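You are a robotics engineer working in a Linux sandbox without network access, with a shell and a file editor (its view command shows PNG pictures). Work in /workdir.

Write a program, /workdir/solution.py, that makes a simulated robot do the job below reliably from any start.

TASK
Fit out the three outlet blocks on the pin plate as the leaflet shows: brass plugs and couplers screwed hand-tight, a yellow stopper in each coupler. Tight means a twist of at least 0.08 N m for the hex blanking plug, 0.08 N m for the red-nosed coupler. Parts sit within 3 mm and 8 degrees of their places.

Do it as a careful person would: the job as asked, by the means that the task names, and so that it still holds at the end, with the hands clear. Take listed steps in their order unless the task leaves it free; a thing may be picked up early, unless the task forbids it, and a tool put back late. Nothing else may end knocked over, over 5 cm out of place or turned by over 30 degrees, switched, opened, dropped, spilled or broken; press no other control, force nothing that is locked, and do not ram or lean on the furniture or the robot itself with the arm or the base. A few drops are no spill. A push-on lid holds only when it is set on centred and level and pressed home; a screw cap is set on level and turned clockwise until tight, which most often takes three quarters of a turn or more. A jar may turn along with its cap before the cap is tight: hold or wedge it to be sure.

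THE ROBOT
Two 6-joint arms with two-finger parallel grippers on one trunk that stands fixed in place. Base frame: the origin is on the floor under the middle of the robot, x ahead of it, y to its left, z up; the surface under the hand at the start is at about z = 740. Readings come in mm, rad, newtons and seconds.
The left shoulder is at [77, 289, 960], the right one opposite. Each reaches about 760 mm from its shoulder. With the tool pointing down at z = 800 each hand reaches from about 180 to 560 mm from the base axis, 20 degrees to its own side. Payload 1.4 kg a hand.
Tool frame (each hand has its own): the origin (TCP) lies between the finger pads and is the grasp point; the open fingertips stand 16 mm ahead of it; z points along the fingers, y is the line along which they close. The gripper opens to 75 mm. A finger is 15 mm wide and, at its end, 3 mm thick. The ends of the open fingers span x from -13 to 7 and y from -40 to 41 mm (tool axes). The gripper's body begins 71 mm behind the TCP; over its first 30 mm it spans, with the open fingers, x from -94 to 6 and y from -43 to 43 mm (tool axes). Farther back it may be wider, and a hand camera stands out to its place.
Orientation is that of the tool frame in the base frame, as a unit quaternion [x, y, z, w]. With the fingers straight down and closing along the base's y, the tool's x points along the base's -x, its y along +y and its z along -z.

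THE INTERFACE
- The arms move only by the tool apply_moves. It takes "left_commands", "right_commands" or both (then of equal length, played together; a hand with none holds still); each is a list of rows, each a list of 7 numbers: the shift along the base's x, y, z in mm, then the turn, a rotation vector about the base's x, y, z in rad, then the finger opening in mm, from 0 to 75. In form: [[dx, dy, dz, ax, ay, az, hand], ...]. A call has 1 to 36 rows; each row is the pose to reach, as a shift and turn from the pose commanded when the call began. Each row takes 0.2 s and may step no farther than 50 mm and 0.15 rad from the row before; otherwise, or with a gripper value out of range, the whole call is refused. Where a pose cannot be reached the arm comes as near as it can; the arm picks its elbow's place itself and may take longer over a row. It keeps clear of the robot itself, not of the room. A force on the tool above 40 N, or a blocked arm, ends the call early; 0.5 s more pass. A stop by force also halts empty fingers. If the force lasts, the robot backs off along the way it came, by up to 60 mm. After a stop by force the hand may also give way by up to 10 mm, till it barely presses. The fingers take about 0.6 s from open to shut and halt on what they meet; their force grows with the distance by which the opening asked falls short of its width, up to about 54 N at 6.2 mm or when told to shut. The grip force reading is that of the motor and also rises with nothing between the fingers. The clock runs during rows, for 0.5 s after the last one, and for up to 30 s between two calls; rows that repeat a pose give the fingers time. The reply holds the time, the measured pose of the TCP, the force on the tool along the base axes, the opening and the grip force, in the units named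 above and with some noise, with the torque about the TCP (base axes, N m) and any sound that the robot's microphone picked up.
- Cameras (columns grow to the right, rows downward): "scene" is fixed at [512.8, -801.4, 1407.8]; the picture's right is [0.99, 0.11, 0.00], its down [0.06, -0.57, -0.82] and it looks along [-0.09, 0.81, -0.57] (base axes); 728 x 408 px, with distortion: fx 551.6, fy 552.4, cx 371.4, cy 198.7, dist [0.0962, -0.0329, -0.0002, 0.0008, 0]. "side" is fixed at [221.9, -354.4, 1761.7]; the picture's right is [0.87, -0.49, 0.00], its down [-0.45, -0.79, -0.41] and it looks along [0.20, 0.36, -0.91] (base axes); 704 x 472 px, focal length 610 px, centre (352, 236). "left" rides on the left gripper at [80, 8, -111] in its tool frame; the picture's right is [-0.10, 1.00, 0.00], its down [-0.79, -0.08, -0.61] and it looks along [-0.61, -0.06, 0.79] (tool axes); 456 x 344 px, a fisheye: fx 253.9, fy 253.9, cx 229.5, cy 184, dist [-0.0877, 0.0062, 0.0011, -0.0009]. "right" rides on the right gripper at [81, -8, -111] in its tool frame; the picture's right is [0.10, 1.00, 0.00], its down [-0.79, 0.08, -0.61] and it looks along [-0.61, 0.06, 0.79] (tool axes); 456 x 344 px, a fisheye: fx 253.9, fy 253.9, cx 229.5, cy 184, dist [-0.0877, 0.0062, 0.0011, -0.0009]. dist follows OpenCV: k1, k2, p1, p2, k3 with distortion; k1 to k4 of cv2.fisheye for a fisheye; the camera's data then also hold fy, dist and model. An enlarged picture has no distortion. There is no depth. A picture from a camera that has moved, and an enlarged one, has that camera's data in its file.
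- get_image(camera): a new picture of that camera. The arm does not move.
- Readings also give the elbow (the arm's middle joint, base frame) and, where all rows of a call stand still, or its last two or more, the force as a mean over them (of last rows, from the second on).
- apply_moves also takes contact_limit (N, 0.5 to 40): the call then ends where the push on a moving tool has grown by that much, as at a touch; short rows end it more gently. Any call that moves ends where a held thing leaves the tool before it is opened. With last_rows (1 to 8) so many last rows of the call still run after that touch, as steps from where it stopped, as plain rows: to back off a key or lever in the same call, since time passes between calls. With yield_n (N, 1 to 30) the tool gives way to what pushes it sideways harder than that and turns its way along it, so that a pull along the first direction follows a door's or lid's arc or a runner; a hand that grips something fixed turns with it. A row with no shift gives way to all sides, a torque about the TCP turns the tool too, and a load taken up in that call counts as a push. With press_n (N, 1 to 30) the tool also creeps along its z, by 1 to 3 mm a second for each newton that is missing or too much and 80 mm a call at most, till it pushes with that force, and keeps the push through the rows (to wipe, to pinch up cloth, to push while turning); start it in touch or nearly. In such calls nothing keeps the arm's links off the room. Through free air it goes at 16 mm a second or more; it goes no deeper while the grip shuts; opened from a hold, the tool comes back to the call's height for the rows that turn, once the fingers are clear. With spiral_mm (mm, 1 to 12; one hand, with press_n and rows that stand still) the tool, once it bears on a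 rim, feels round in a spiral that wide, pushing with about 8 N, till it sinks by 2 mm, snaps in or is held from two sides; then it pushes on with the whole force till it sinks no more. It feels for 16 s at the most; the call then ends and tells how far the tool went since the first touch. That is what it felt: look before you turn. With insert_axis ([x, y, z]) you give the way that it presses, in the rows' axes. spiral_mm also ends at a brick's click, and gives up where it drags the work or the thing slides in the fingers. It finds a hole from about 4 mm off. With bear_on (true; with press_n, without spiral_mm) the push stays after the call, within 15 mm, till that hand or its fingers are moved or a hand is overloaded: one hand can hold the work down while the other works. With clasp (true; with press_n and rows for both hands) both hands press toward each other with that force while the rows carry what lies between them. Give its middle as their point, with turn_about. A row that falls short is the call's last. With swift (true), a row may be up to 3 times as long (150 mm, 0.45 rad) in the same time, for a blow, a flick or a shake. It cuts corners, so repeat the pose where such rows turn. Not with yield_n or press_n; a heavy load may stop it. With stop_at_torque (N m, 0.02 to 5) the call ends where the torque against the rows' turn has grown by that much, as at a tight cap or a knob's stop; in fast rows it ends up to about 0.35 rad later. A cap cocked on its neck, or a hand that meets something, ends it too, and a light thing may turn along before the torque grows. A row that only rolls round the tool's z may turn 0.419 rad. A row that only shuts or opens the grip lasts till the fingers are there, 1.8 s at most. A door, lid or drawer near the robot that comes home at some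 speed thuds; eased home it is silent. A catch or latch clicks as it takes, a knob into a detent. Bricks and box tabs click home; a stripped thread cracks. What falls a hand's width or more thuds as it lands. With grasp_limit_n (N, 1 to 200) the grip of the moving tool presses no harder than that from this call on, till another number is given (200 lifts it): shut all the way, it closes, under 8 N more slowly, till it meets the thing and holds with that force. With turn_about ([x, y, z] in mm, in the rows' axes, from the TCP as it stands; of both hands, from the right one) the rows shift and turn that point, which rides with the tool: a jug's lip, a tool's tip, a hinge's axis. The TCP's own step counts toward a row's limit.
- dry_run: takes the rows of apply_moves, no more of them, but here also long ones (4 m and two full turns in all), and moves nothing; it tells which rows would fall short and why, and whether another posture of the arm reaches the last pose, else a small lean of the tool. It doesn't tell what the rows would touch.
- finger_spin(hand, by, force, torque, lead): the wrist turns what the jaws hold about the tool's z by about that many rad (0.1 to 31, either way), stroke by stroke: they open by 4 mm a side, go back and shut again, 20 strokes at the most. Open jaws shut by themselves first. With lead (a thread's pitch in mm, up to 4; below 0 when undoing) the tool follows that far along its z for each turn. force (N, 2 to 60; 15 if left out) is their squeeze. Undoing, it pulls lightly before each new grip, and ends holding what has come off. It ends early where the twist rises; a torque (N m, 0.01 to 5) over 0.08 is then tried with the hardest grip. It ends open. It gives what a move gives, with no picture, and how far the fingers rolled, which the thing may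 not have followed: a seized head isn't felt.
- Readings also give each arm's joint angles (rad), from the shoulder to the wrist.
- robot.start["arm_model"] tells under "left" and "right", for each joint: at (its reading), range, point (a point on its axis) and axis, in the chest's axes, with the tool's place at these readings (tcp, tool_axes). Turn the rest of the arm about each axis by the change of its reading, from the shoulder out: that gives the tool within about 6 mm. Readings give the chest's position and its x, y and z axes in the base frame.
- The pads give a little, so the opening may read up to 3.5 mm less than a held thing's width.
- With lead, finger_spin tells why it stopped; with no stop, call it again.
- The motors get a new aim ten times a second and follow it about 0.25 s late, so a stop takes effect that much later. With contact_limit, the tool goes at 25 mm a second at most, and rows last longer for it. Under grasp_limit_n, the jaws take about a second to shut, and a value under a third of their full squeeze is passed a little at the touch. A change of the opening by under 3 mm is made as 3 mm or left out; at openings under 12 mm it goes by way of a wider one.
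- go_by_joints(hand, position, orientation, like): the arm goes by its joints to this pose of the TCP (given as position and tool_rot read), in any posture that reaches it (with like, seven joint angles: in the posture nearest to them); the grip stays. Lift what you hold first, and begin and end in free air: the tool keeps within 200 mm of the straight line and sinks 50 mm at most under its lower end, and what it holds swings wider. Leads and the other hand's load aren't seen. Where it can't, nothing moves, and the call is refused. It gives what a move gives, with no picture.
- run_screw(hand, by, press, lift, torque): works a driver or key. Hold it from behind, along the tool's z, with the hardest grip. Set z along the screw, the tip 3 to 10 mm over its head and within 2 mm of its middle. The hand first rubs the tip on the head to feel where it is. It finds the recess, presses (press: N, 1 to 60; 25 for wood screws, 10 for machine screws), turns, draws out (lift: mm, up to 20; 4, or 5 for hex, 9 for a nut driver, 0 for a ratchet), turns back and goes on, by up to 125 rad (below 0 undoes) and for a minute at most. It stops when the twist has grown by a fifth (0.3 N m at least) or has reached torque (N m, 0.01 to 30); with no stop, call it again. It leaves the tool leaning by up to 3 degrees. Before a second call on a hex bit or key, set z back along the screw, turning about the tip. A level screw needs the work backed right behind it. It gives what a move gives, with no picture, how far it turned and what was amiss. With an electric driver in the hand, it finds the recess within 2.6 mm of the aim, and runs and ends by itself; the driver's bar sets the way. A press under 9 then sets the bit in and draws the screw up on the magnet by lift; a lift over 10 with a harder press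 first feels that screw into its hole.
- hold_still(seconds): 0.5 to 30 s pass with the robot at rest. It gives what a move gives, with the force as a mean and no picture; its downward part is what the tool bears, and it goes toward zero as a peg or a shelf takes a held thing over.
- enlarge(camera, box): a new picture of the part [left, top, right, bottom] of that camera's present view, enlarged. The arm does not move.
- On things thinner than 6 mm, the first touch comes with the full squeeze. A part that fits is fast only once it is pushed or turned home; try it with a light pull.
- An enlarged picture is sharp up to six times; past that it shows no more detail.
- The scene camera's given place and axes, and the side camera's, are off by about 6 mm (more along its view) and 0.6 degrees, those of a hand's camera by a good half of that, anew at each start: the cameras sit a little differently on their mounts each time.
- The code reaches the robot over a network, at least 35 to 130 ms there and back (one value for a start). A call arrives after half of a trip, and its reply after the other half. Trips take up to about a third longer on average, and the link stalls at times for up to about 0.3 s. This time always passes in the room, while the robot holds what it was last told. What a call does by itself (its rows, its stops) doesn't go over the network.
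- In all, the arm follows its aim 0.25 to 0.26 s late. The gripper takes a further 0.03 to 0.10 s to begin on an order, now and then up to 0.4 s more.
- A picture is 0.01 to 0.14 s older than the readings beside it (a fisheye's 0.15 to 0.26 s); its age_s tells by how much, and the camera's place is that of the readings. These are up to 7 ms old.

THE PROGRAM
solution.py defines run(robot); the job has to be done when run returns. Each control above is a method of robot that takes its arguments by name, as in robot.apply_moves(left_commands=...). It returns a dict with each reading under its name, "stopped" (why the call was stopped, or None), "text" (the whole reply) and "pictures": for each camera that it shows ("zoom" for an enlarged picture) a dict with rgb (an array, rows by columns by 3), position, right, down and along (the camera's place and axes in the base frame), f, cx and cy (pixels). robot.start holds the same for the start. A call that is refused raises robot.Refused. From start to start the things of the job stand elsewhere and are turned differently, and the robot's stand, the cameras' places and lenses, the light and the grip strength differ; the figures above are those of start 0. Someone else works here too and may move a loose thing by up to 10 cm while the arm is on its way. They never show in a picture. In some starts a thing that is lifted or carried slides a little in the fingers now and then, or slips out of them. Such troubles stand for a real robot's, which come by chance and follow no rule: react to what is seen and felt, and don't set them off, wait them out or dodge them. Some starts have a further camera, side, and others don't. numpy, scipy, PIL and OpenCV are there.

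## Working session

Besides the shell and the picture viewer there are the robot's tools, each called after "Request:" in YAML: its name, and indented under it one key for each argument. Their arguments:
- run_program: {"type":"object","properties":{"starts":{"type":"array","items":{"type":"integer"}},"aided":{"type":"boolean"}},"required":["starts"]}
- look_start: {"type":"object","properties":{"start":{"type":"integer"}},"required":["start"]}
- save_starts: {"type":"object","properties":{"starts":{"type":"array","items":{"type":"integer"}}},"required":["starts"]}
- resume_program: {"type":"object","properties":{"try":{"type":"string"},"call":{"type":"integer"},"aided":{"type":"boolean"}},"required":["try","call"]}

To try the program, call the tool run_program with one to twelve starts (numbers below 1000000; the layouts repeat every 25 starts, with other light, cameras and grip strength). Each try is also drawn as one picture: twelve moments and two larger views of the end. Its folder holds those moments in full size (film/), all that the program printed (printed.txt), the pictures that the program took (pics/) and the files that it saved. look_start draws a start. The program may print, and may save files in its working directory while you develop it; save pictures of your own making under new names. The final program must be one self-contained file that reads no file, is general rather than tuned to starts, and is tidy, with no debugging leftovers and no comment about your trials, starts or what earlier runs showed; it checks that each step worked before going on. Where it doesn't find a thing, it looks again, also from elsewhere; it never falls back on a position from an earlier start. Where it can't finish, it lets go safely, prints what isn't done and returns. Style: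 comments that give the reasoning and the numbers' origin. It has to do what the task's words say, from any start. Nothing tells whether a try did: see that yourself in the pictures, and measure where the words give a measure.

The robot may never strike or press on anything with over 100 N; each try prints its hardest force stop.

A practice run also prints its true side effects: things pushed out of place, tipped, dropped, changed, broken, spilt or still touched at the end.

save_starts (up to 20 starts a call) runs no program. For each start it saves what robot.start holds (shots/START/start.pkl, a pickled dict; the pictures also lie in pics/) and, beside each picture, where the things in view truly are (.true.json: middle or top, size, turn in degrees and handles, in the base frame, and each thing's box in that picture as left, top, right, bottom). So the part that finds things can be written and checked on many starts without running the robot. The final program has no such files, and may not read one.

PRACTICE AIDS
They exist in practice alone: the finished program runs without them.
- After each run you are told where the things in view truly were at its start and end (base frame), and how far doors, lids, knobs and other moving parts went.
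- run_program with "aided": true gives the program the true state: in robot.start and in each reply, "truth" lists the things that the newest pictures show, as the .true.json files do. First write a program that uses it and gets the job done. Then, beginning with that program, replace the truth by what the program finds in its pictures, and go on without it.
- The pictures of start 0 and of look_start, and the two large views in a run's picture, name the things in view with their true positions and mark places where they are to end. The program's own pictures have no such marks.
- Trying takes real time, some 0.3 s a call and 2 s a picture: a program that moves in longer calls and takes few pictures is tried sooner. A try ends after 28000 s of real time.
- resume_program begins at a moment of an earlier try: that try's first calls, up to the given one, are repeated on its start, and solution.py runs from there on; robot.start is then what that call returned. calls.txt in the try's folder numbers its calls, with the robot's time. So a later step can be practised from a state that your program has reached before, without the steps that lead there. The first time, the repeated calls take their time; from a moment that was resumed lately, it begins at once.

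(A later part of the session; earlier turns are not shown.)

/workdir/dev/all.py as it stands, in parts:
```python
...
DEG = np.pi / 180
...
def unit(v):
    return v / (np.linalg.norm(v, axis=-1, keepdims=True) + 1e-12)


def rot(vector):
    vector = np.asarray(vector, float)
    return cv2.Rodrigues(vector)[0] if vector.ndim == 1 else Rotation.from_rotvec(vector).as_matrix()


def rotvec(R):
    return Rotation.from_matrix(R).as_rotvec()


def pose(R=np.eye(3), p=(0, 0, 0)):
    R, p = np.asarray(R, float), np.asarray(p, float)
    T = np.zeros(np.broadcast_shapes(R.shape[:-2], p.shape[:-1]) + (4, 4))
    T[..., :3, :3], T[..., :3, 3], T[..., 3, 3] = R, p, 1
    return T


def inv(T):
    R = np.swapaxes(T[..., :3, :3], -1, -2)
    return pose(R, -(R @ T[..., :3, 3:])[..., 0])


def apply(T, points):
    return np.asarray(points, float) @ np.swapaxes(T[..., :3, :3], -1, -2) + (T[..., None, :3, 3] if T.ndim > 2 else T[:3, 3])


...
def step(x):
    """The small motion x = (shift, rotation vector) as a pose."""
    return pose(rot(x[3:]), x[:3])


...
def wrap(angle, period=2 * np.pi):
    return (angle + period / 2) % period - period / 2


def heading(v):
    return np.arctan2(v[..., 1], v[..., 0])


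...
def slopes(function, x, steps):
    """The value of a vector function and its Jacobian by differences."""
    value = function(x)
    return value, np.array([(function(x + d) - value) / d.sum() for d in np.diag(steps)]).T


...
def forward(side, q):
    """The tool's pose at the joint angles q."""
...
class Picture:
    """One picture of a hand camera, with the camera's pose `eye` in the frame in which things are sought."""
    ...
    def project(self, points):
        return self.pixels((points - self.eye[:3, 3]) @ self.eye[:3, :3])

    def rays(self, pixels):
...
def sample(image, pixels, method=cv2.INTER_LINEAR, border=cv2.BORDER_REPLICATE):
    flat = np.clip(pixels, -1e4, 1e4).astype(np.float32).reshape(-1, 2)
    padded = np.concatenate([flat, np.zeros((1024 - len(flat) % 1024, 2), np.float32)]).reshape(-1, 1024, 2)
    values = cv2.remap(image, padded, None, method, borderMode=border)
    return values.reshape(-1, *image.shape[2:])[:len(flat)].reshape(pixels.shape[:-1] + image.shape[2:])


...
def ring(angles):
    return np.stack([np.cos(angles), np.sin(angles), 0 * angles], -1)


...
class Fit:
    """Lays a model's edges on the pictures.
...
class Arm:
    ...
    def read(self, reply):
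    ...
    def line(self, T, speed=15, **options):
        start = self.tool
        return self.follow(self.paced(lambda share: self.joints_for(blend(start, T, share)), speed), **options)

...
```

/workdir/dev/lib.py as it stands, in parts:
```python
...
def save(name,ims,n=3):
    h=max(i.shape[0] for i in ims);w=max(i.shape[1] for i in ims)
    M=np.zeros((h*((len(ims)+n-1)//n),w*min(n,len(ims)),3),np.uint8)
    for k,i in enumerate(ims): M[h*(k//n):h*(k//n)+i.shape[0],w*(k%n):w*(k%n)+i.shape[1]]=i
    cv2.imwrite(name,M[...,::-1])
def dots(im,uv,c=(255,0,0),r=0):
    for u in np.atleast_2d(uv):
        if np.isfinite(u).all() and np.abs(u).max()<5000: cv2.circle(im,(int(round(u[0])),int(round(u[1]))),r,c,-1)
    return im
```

```bash
cd /workdir && cat runs/010_start0/log.txt
```

```text
board True 548 0.90
(0, 0, -1) 4 True [-1.93  1.78  1.96] [-0.37 -0.52  0.16] [-0.89 -0.59  0.6 ] [0.   0.02 0.04] [-0.17  0.83 -0.31 -0.08 -0.31  0.23]
(0, 0, -1) 8 True [-2.98  2.06  4.97] [-0.45 -0.76  0.16] [-0.76 -0.78  2.31] [-0.05 -0.03  0.02] [-0.15  0.96 -0.27 -0.   -0.35  0.24]
(0, 0, -1) 16 True [-2.78  2.13  5.18] [-0.46 -0.76  0.17] [-0.17 -0.4   4.26] [-0.01 -0.02 -0.01] [-0.17  1.87 -0.05 -1.13 -0.34  0.22]
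(0, 0, -1) 24 True [-2.9   2.13  5.44] [-0.71 -0.57  0.27] [-1.12 -1.57  6.91] [0.   0.02 0.02] [-0.04  2.69  0.29 -2.35 -0.03  0.25]
(0, 0, -1) 32 True [-2.6   2.54  5.57] [-0.84 -0.47  0.26] [-1.58 -2.22 10.48] [-0.02  0.   -0.01] [-0.05  3.63  0.45 -3.48  0.13  0.25]
(0, 0, -1) 40 True [-2.46  2.77  5.71] [-0.97 -0.38  0.25] [-1.7  -3.1  14.34] [-0.03 -0.04  0.01] [-0.03  4.58  0.59 -4.6   0.29  0.28]
(0, 0, -1) 24 True [-2.53  2.64  5.41] [-0.97 -0.38  0.37] [-0.28 -1.26  9.71] [-0.03 -0.01 -0.02] [ 0.    2.66  0.32 -2.41  0.29  0.19]
(0, 0, -1) 8 True [-2.63  2.61  5.12] [-0.97 -0.38  0.37] [0.15 0.27 3.91] [ 0.    0.   -0.01] [ 0.01  0.84 -0.14 -0.12  0.29  0.2 ]
  seen [-1.07 -0.55 -0.11]
(0, 0.3, -1) 4 True [ 0.76 -1.24  4.38] [ 0.21 -0.16 -0.09] [-0.28 -0.71  0.5 ] [-0.02 -0.02 -0.06] [ 0.22  1.   -0.52  0.18  0.12 -0.22]
(0, 0.3, -1) 8 True [ 0.41 -0.71  5.07] [ 0.1  -0.17 -0.2 ] [-1.02 -1.5   2.73] [ 0.03 -0.01 -0.04] [ 0.32  1.48 -0.62 -0.15  0.19 -0.01]
(0, 0.3, -1) 16 True [ 0.45 -0.27  5.25] [ 0.4   0.09 -0.2 ] [-1.86 -3.34  5.2 ] [ 0.05 -0.04  0.02] [ 0.43  2.34 -0.34 -1.67  0.04  0.11]
(0, 0.3, -1) 24 True [ 0.35 -0.02  5.36] [ 0.7   0.47 -0.2 ] [-1.78 -4.14  8.89] [ 0.07 -0.12  0.02] [ 0.59  3.11  0.06 -3.33 -0.06  0.27]
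(0, 0.3, -1) 32 True [0.35 0.35 5.5 ] [ 1.08  1.1  -0.22] [-1.9  -4.74 11.82] [ 0.09 -0.15 -0.04] [ 0.75  3.65  0.85 -5.41 -0.12  0.46]
(0, 0.3, -1) 40 True [0.42 0.49 5.71] [ 1.08  1.1  -0.33] [-2.13 -5.39 16.24] [ 0.08 -0.19 -0.06] [ 0.93  4.98  0.19 -6.08 -0.14  0.75]
(0, 0.3, -1) 24 True [0.34 0.05 5.26] [ 1.09  0.98 -0.21] [ 1.86 -0.05 11.2 ] [ 0.01 -0.14  0.  ] [ 0.55  2.47  1.24 -4.51 -0.16  0.26]
(0, 0.3, -1) 8 True [ 0.23 -0.54  5.11] [ 0.73  0.23 -0.17] [2.04 1.62 5.27] [ 0.02 -0.07  0.01] [ 0.19  0.77  0.68 -1.42 -0.15 -0.13]
  seen [-0.71 -0.87 -0.24]
(0, -0.3, -1) 4 True [-3.63  0.9   1.7 ] [-0.28 -0.44  0.26] [-0.55 -0.32  0.56] [0.   0.02 0.04] [-0.06  0.34  0.67 -0.67 -0.33  0.21]
(0, -0.3, -1) 8 True [-4.32  1.1   4.79] [-0.48 -0.7   0.26] [0.52 0.05 2.76] [ 0.02 -0.05  0.  ] [-0.13  0.43  0.79 -0.55 -0.27  0.14]
(0, -0.3, -1) 16 True [-4.69  0.48  5.1 ] [-0.95 -0.54  0.58] [1.49 1.32 6.42] [-0.01  0.    0.  ] [-0.05  1.02  1.59 -1.86  0.25 -0.1 ]
(0, -0.3, -1) 24 True [-4.68  0.44  5.47] [-1.41 -0.48  0.67] [ 2.21  1.65 10.4 ] [-0.01  0.01  0.01] [-0.1   1.74  2.15 -2.97  0.7  -0.25]
(0, -0.3, -1) 32 True [-4.72  0.18  5.68] [-1.97 -0.56  0.65] [ 2.14  1.33 13.2 ] [-0.04 -0.03 -0.01] [-0.12  2.67  2.39 -3.81  1.17 -0.27]
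(0, -0.3, -1) 40 True [-4.5   0.12  5.59] [-2.52 -0.64  0.63] [ 1.32  0.88 15.95] [-0.02 -0.06 -0.02] [-0.18  3.7   2.51 -4.63  1.65 -0.32]
(0, -0.3, -1) 24 True [-4.19  1.33  5.5 ] [-2.53 -0.65  0.41] [ 0.03 -0.6   7.97] [ 0.06 -0.02 -0.01] [ 0.1   2.29  1.07 -1.8   1.61  0.18]
(0, -0.3, -1) 8 True [-2.61  2.6   3.32] [-1.2  -0.58  0.34] [-2.08 -2.86  0.78] [0.08 0.02 0.  ] [-0.11  0.94  0.15 -0.21  0.43  0.06]
  seen [-0.06 -0.35 -0.13]
(0, 0, -1) 4 True [-1.51 -0.67  0.7 ] [ 0.19 -0.44  0.15] [-1.93 -1.45  2.82] [-0.02  0.03 -0.01] [-0.04  1.2  -0.35 -0.61  0.14 -0.41]
(0, 0, -1) 8 True [-3.24  0.51  1.89] [ 0.1  -1.05  0.17] [-1.95 -2.13  5.06] [-0.01  0.06 -0.03] [-0.15  1.72 -0.28 -0.58 -0.01 -0.39]
(0, 0, -1) 16 True [-7.3   2.57  5.33] [-0.01 -2.42  0.39] [-3.87 -3.84  9.49] [-0.04 -0.01 -0.01] [-0.29  2.55 -0.09 -0.25 -0.4  -0.43]
(0, 0, -1) 24 True [-13.99   4.19  10.29] [-0.14 -4.17  0.58] [-4.78 -4.67 12.5 ] [ 0.   -0.02 -0.03] [-0.26  3.11  0.41  0.46 -0.77 -0.22]
(0, 0, -1) 32 True [-20.24   6.18  14.99] [-0.44 -6.08  0.94] [-5.16 -4.6  14.26] [ 0.04 -0.03 -0.03] [-0.24  3.73  0.54  1.67 -1.05 -0.13]
(0, 0, -1) 40 True [-27.18   8.47  20.07] [-0.81 -8.27  1.29] [-6.21 -5.11 16.31] [ 0.02 -0.04 -0.01] [-0.24  4.25  0.63  3.34 -1.35  0.03]
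(0, 0, -1) 24 True [-27.54   8.52  19.94] [-0.78 -7.78  1.31] [0.4  0.28 3.9 ] [ 0.04 -0.13  0.  ] [-0.17  1.24  1.2   5.3  -1.18 -0.04]
(0, 0, -1) 8 True [-18.59   5.04  13.06] [-0.14 -4.9   0.69] [0.99 1.55 1.08] [ 0.02 -0.08 -0.03] [-0.17 -0.33  0.91  4.16 -0.91 -0.06]
  seen [-0.59  2.75 -1.18]
(0.3, 0, -1) 4 True [-1.84  0.25  0.48] [-0.16 -0.26 -0.03] [-1.89 -1.56  3.32] [-0.03  0.   -0.02] [-0.18  1.31 -0.32 -0.86 -0.27 -0.37]
(0.3, 0, -1) 8 True [-4.14  0.78  2.16] [-0.35 -0.93 -0.01] [-2.91 -2.76  5.31] [ 0.    0.03 -0.01] [-0.27  1.88 -0.44 -0.61 -0.32 -0.32]
(0.3, 0, -1) 16 True [-10.38   2.37   6.97] [-0.73 -2.35 -0.06] [-4.44 -3.4   9.51] [ 0.01 -0.01  0.01] [-0.42  2.66 -0.18 -0.18 -0.41 -0.1 ]
(0.3, 0, -1) 24 True [-17.57   4.16  12.15] [-1.2  -4.08  0.22] [-5.12 -4.57 12.62] [ 0.   -0.03  0.  ] [-0.52  3.4  -0.05  0.78 -0.47 -0.11]
(0.3, 0, -1) 32 True [-27.     5.89  19.21] [-1.6  -5.93  0.61] [-6.01 -4.64 14.35] [ 0.05 -0.02 -0.02] [-0.49  3.68  0.7   1.69 -0.54 -0.11]
(0.3, 0, -1) 40 True [-34.77   7.45  25.17] [-2.01 -8.01  0.85] [-6.47 -4.74 16.24] [ 0.05 -0.03 -0.02] [-0.6   4.21  0.68  3.32 -0.75 -0.02]
(0.3, 0, -1) 24 True [-34.89   7.78  24.29] [-1.95 -8.03  1.08] [1.7  1.33 3.86] [ 0.06 -0.07 -0.01] [-0.12  1.04  1.52  5.72 -0.6   0.21]
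(0.3, 0, -1) 8 True [-20.4    3.07  13.95] [-0.93 -4.36  0.69] [1.99 1.86 0.76] [ 0.02 -0.07  0.04] [ 0.25 -0.21  1.21  3.44 -0.34  0.2 ]
  seen [-1.79  0.89  0.25]
(-0.3, 0.3, -1) 4 True [-1.31  0.19  0.27] [ 0.21 -0.61 -0.34] [-1.1  -0.92  3.71] [0.02 0.01 0.02] [ 0.21  1.28  0.31 -0.43  0.04  0.11]
(-0.3, 0.3, -1) 8 True [-2.84  1.52  1.23] [ 0.21 -1.2  -0.35] [-1.14 -1.73  5.6 ] [-0.02  0.03  0.02] [ 0.3   1.85  0.34 -0.44 -0.12  0.33]
(-0.3, 0.3, -1) 16 True [-6.19  5.23  4.23] [ 0.62 -2.8  -0.41] [-2.96 -3.93  9.78] [ 0.   -0.01  0.01] [ 0.12  2.71  0.42  0.   -1.16  0.59]
(-0.3, 0.3, -1) 24 True [-11.64   9.66   8.43] [ 0.64 -4.86 -0.13] [-4.5  -5.76 14.76] [ 0.   -0.03 -0.04] [ 0.12  3.38  0.51  1.23 -1.9   0.82]
(-0.3, 0.3, -1) 32 True [-17.06  14.72  13.05] [ 0.46 -7.    0.29] [-4.9  -6.08 16.69] [0.02 0.   0.01] [ 0.13  3.91  0.53  2.81 -2.5   0.99]
(-0.3, 0.3, -1) 40 True [-23.06  19.76  17.39] [ 0.23 -8.7   0.86] [-4.78 -6.1  17.71] [ 0.   -0.07 -0.05] [ 0.27  4.44  1.03  3.54 -2.86  1.05]
(-0.3, 0.3, -1) 24 True [-24.16  17.5   17.35] [-0.42 -8.28  1.29] [-0.18  0.49  7.43] [ 0.03 -0.09 -0.06] [-0.07  1.51  1.43  5.81 -2.15  0.1 ]
(-0.3, 0.3, -1) 8 True [-16.38  10.03  11.41] [-0.92 -4.97  0.86] [1.28 2.2  1.83] [ 0.05 -0.07 -0.05] [ 0.03 -0.08  1.3   4.5  -0.35 -0.29]
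  seen [0. 0. 0.]
```

```bash
cd /workdir && cat > dev/b4.py <<'E'
exec(open('/workdir/dev/lib.py').read())
D=pickle.load(open('runs/010_start0/press.pkl','rb'))
def jac(q):
    T=forward(-1,q)
    return slopes(lambda x:np.r_[forward(-1,x)[:3,3]/1000,rotvec(forward(-1,x)[:3,:3]@T[:3,:3].T)],q,np.full(6,1e-5))[1]
tau=np.array([-jac(q).T@np.r_[F,M] for a,q,F,M in D]); d=np.array([a-q for a,q,F,M in D])
for j in range(6):
    A=np.c_[d[:,j],np.ones(len(d))]; k=np.linalg.lstsq(A,tau[:,j],rcond=None)[0]
    print(j,k,np.std(tau[:,j]-A@k),np.std(tau[:,j]))
E
python3 dev/b4.py
```

```text
0 [42.97  0.06] 0.1517478643344516 0.2748889268969531
1 [61.9  0.3] 0.9908335724524276 1.7721977834117089
2 [65.29  0.18] 0.4077372009393398 0.9352367831889596
3 [10.17 -0.27] 0.3869873582304316 0.6397931816642423
4 [10.78  0.03] 0.08616052287429406 0.18323512771091663
5 [6.75 0.02] 0.047581953616686906 0.06229586107188691
```

```bash
cd /workdir && cat >> dev/b4.py <<'E'
for i in list(range(0,8))+list(range(16,32)): print(tau[i],'|',d[i]*[80,80,80,10,10,10])
E
python3 dev/b4.py | tail -24
```

```text
[-0.15  0.02 -0.28 -0.3   0.06  0.05] | [-0.23  1.15 -0.43 -0.01 -0.05  0.04]
[-0.04  0.65 -0.01 -0.4  -0.    0.04] | [-0.21  1.34 -0.37 -0.   -0.06  0.04]
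[ 0.06  1.54  0.58 -0.33  0.06  0.  ] | [-0.24  2.61 -0.07 -0.2  -0.06  0.04]
[ 0.05  2.24  0.48 -0.86  0.14  0.07] | [-0.06  3.76  0.4  -0.41 -0.01  0.04]
[ 0.11  3.44  0.81 -1.25  0.19  0.05] | [-0.07  5.07  0.63 -0.61  0.02  0.04]
[ 0.29  4.79  1.23 -1.62  0.18  0.1 ] | [-0.04  6.4   0.82 -0.8   0.05  0.05]
[ 0.26  3.45  1.23 -0.83  0.13  0.02] | [ 0.    3.71  0.45 -0.42  0.05  0.03]
[-0.02  1.53  0.76 -0.16  0.12 -0.02] | [ 0.02  1.17 -0.2  -0.02  0.05  0.04]
[-0.12  0.08 -0.13 -0.19  0.05  0.05] | [-0.09  0.48  0.93 -0.12 -0.06  0.04]
[ 0.14  1.17  0.65 -0.02 -0.    0.01] | [-0.19  0.6   1.11 -0.1  -0.05  0.02]
[ 0.1   2.8   1.77  0.09  0.15 -0.04] | [-0.07  1.42  2.21 -0.32  0.04 -0.02]
[ 0.22  4.43  2.69  0.04  0.24 -0.04] | [-0.13  2.42  3.01 -0.52  0.12 -0.04]
[ 0.3   5.45  3.09 -0.16  0.26 -0.06] | [-0.17  3.72  3.33 -0.66  0.2  -0.05]
[ 0.19  6.35  3.28 -0.47  0.39 -0.07] | [-0.25  5.17  3.5  -0.81  0.29 -0.06]
[ 0.18  2.99  1.27 -0.47  0.2   0.01] | [ 0.14  3.2   1.49 -0.31  0.28  0.03]
[ 0.11 -0.32 -1.04 -0.82 -0.    0.1 ] | [-0.16  1.32  0.2  -0.04  0.07  0.01]
[-0.16  0.56 -0.36 -0.38  0.03  0.01] | [-0.06  1.67 -0.49 -0.11  0.02 -0.07]
[ 0.04  1.31 -0.06 -0.33 -0.06  0.  ] | [-0.21  2.39 -0.39 -0.1  -0.   -0.07]
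[-0.08  2.56 -0.01 -0.5  -0.16  0.08] | [-0.41  3.56 -0.13 -0.04 -0.07 -0.08]
[-0.1   3.62  0.32 -0.4  -0.21  0.06] | [-0.36  4.34  0.57  0.08 -0.13 -0.04]
[-0.24  4.43  0.79 -0.12 -0.18  0.03] | [-0.34  5.21  0.76  0.29 -0.18 -0.02]
[-0.44  5.18  0.96  0.   -0.17  0.05] | [-0.33  5.93  0.87  0.58 -0.24  0.  ]
[ 0.04  1.83  1.32  0.62 -0.14  0.02] | [-0.23  1.74  1.68  0.93 -0.21 -0.01]
[-0.11  0.87  1.1   0.58 -0.01 -0.05] | [-0.23 -0.45  1.27  0.73 -0.16 -0.01]
```

```bash
cd /workdir && cat > dev/b5.py <<'E'
exec(open('/workdir/dev/lib.py').read())
from scipy.optimize import least_squares
def load(n):
    d=json.load(open(f'runs/008_start0/pics/{n}_zoom.json')); d['rgb']=cv2.imread(f'runs/008_start0/pics/{n}_zoom.png')[...,::-1]
    return Picture(d,pose(Rotation.from_matrix(np.c_[d['right'],d['down'],d['along']]).as_matrix(),d['position']))
ims=[cv2.resize(load(n).rgb,None,fx=2,fy=2,interpolation=cv2.INTER_CUBIC)[a:a+560,b:b+900] for n,a,b in (('184',230,0),('218',240,0))]
P=load('218'); print(P.focal,P.centre,P.eye)
P=load('184'); print(P.focal,P.centre,P.eye)
for im in ims:
    for x in range(0,900,50): cv2.line(im,(x,0),(x,8+8*(x%100==0)),(0,255,255),1)
    for y in range(0,560,50): cv2.line(im,(0,y),(8+8*(y%100==0),y),(0,255,255),1)
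save('/tmp/m.png',ims,2)
E
python3 dev/b5.py
```

```text
[1420. 1420.] [236.3 511. ] [[  -0.86    0.35    0.38  466.8 ]
 [   0.51    0.5     0.7  -358.  ]
 [   0.06    0.8    -0.6   890.7 ]
 [   0.      0.      0.      1.  ]]
[1412.7 1412.7] [200.4 522.5] [[  -0.86    0.35    0.37  473.5 ]
 [   0.51    0.51    0.69 -221.  ]
 [   0.05    0.79   -0.62  895.  ]
 [   0.      0.      0.      1.  ]]
```

View /tmp/m.png

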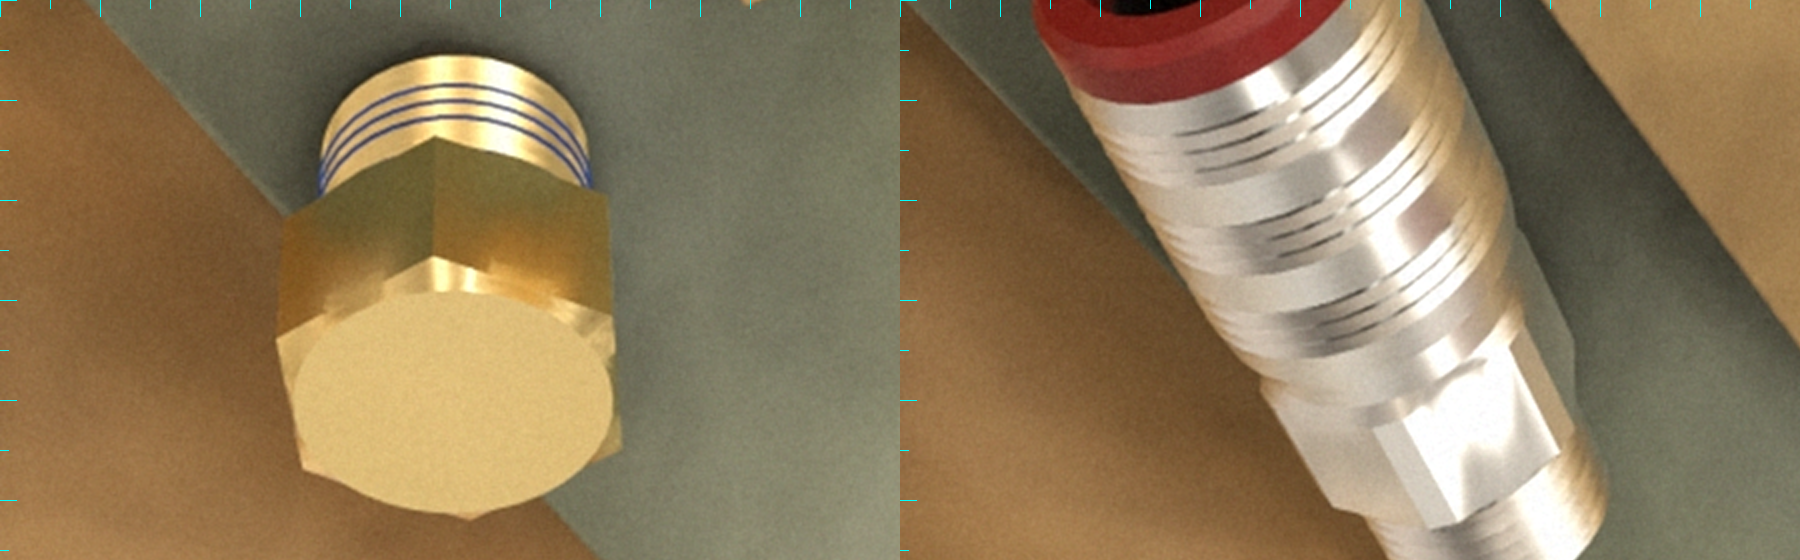

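```bash
cd /workdir && cat > dev/src/35_shapes.py <<'E'


# ---------------------------------------------------------------- the shapes of the things
# A thing's frame has its origin in the middle of the underside and z up as it is fitted. The sizes were measured in
# enlarged pictures.

# Steps in shade from a material to the usual backgrounds: wood, green, metal and the dark fingers.
SHINY, RED_EDGE, YELLOW_EDGE, BORE_EDGE = np.array([[0, 0, 0], [-0.1, 1.0, 0.8], [-0.4, -0.25, 0.8], [1.0, 0.6, 0.6]])


class Turned:
    """A turned part. Rows of `profile` hold a height, a radius and the material from there on, from the bottom's
    middle to the top's; `flats` (height from, height to, width) mills a hexagon on it."""

    def __init__(self, profile, flats=(0, 0, 0)):
        self.heights, self.radii = np.array([row[:2] for row in profile], float).T
        self.flats, self.length, self.radius = flats, self.heights.max(), self.radii.max()
        self.section = np.zeros((int(10 * self.length) + 21, int(10 * self.radius) + 11), np.uint8)  # 0.1 mm a pixel
        cv2.fillPoly(self.section, [np.round(10 * np.c_[self.radii, self.heights + 1]).astype(np.int32)], 1)
        self.section = cv2.erode(self.section, np.ones((5, 5), np.uint8))

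        angles = np.arange(48) * np.pi / 24
        radii = np.minimum(self.radii[:, None], self.milled(self.heights[:, None], angles))
        mesh = radii[..., None] * ring(angles) + self.heights[:, None, None] * Z
        around, up = np.roll(mesh, -1, 1) - mesh, np.diff(mesh, axis=0)
        normals = unit(np.cross(around[:-1] + around[1:], up))
        materials = np.broadcast_to(np.array([row[2] for row in profile[:-1]], float)[:, None], normals.shape)
        # Every edge of the mesh: a point, its direction, and the normals, materials and inward ways of its two faces.
        rings = [mesh[1:-1] + around[1:-1] / 2, unit(around[1:-1]), normals[:-1], normals[1:],
                 materials[:-1], materials[1:], -unit(up[:-1]), unit(up[1:])]
        rows = [np.concatenate(rings, -1)[radii[1:-1].max(1) > 0].reshape(-1, 24)]
        for i, count in enumerate((np.linalg.norm(up[:, 0], axis=1) / 1.2 * (np.diff(self.heights) != 0)).astype(int)):
            for share in (np.arange(count) + 0.5) / max(count, 1):
                rows.append(np.concatenate([mesh[i] + share * up[i], unit(up[i]), np.roll(normals[i], 1, 0), normals[i],
                                            materials[i], materials[i], -unit(np.roll(around[i], 1, 0)), unit(around[i])], -1))
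        self.mesh = np.concatenate(rows).reshape(-1, 8, 3).transpose(1, 0, 2)

    def milled(self, heights, angles):
        low, high, width = self.flats
        return np.where((low < heights) & (heights <= high), width / 2 / np.cos(wrap(angles, np.pi / 3)), np.inf)

    def contains(self, points):
        radii, heights = np.hypot(points[..., 0], points[..., 1]), points[..., 2]
        solid = sample(self.section, 10 * np.stack([radii, heights + 1], -1), cv2.INTER_NEAREST, cv2.BORDER_CONSTANT)
        return (solid > 0) & (radii < self.milled(heights, heading(points)) - 0.2)

    def outline(self, eye):
        points, along, normal_a, normal_b, material_a, material_b, into_a, into_b = self.mesh
        sight = unit(eye - points)
        a, b = (normal_a * sight).sum(1) > 0, (normal_b * sight).sum(1) > 0
        plain_a, plain_b = ~material_a.any(1), ~material_b.any(1)
        border = (material_a != material_b).any(1)
        # A bend shows on metal, which mirrors something else on each side of it, but hardly on plastic.
        bend = plain_a & plain_b & ((normal_a * normal_b).sum(1) < 0.85)
        shown = np.flatnonzero((a != b) | (a & b & (border | bend)))
        shown = shown[~self.contains(points[shown, None] + sight[shown, None] * np.geomspace(0.5, 30, 12)[:, None]).any(1)]
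        from_a = (a & (~b | plain_b))[shown, None]
        return np.c_[points[shown], along[shown], -np.where(from_a, into_a[shown], into_b[shown]),
                     np.where(from_a, material_a[shown], material_b[shown])]


PLUG_SHAPE = Turned([(0, 0, SHINY), (0, 7.6, SHINY), (1.0, 8.25, SHINY), (10, 8.25, SHINY), (10.01, 11, SHINY), (20.9, 11, SHINY),
                     (22, 9.3, SHINY), (22, 0, SHINY)], flats=(10, 22, 19))
COUPLER_SHAPE = Turned([(0, 0, SHINY), (0, 7.5, SHINY), (9.5, 8, SHINY), (9.5, 9.3, SHINY), (20, 9.3, SHINY), (24, 9.3, SHINY), (24, 10, SHINY),
                        (46.5, 10, RED_EDGE), (49.2, 10, RED_EDGE), (50, 9.2, RED_EDGE), (50, 6.4, RED_EDGE), (46.5, 6.2, SHINY), (30, 6.2, SHINY), (30, 0, SHINY)])
STOPPER_SHAPE = Turned([(0, 0, YELLOW_EDGE), (0, 6, YELLOW_EDGE), (8, 6, YELLOW_EDGE), (8, 8.7, YELLOW_EDGE), (18, 8.7, YELLOW_EDGE), (19, 7.7, YELLOW_EDGE), (19, 0, YELLOW_EDGE)])
E
cat > dev/b6.py <<'E'
exec(open('/workdir/dev/lib.py').read())
def load(n):
    d=json.load(open(f'runs/008_start0/pics/{n}_zoom.json')); d['rgb']=cv2.imread(f'runs/008_start0/pics/{n}_zoom.png')[...,::-1]
    return Picture(d,pose(Rotation.from_matrix(np.c_[d['right'],d['down'],d['along']]).as_matrix(),d['position']))
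def draw(P,shape,T,k=2):
    rows=shape.outline(apply(inv(T),P.eye[:3,3]))
    im=cv2.resize(P.rgb,None,fx=k,fy=k,interpolation=cv2.INTER_CUBIC)
    return dots(im,(P.project(apply(T,rows[:,:3]))+.5)*k-.5,(0,255,255),1)
def guess(P,a,b,L,d):  # pixels of bottom and top centre
    ra,rb=P.rays(np.array([a,b],float)); return ra,rb
from scipy.optimize import least_squares
def start(P,a,b,L,upright,dist):
    def f(x):
        T=step(x)@np.eye(4); T=pose(rot(x[3:]),x[:3])
        return np.r_[(P.project(apply(T,[[0,0,0],[0,0,L]]))-[a,b]).ravel(),(T[2,2]-upright)*50,(np.linalg.norm(apply(T,[0,0,L/2])-P.eye[:3,3])-dist)*.05,x[5]*.01]
    x=least_squares(f,np.r_[P.eye[:3,3]+P.rays(np.array(a,float))*dist,.1,.1,0]).x
    return pose(rot(x[3:]),x[:3])
ims=[]
for n,S,a,b,up in (('178',PLUG_SHAPE,(233,180),(224,320),1),('184',PLUG_SHAPE,(227,185),(226,316),1),('195',PLUG_SHAPE,(232,195),(226,308),1),('207',COUPLER_SHAPE,(240,135),(225,395),1),('212',COUPLER_SHAPE,(443,248),(14,235),0),('218',COUPLER_SHAPE,(295,380),(150,88),0)):
    P=load(n); T=start(P,a,b,S.length,up,175)
    fits=[Fit([P],S.outline,T@pose(rot(ph*DEG*Z)),np.diag([3,3,3,.1,.1,.3]),(14,10,8,5,3,3)) for ph in (0,20,40)]
    f=max(fits,key=lambda f:f.share); print(n,f.count,f.share,f.pose[:3,2],np.linalg.norm(f.pose[:3,3]-P.eye[:3,3]))
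    ims.append(draw(P,S,f.pose)[60:860,:])
save('/tmp/m.png',[cv2.resize(i,None,fx=.75,fy=.75,interpolation=cv2.INTER_AREA) for i in ims],3)
E
python3 dev/b6.py
```

```text
178 97 0.5739644970414202 [0.1  0.03 0.99] 184.5885002652365
184 122 0.7393939393939394 [0.09 0.01 1.  ] 181.62395108185473
195 73 0.474025974025974 [-0.   -0.17  0.98] 184.42390247111882
207 109 0.49099099099099097 [ 0.07 -0.03  1.  ] 201.49195484292474
212 47 0.1865079365079365 [-0.2  -0.97  0.15] 773.5751730751804
218 0 0.0 [ 0.31  0.5  -0.81] 0.010064985512603167
```

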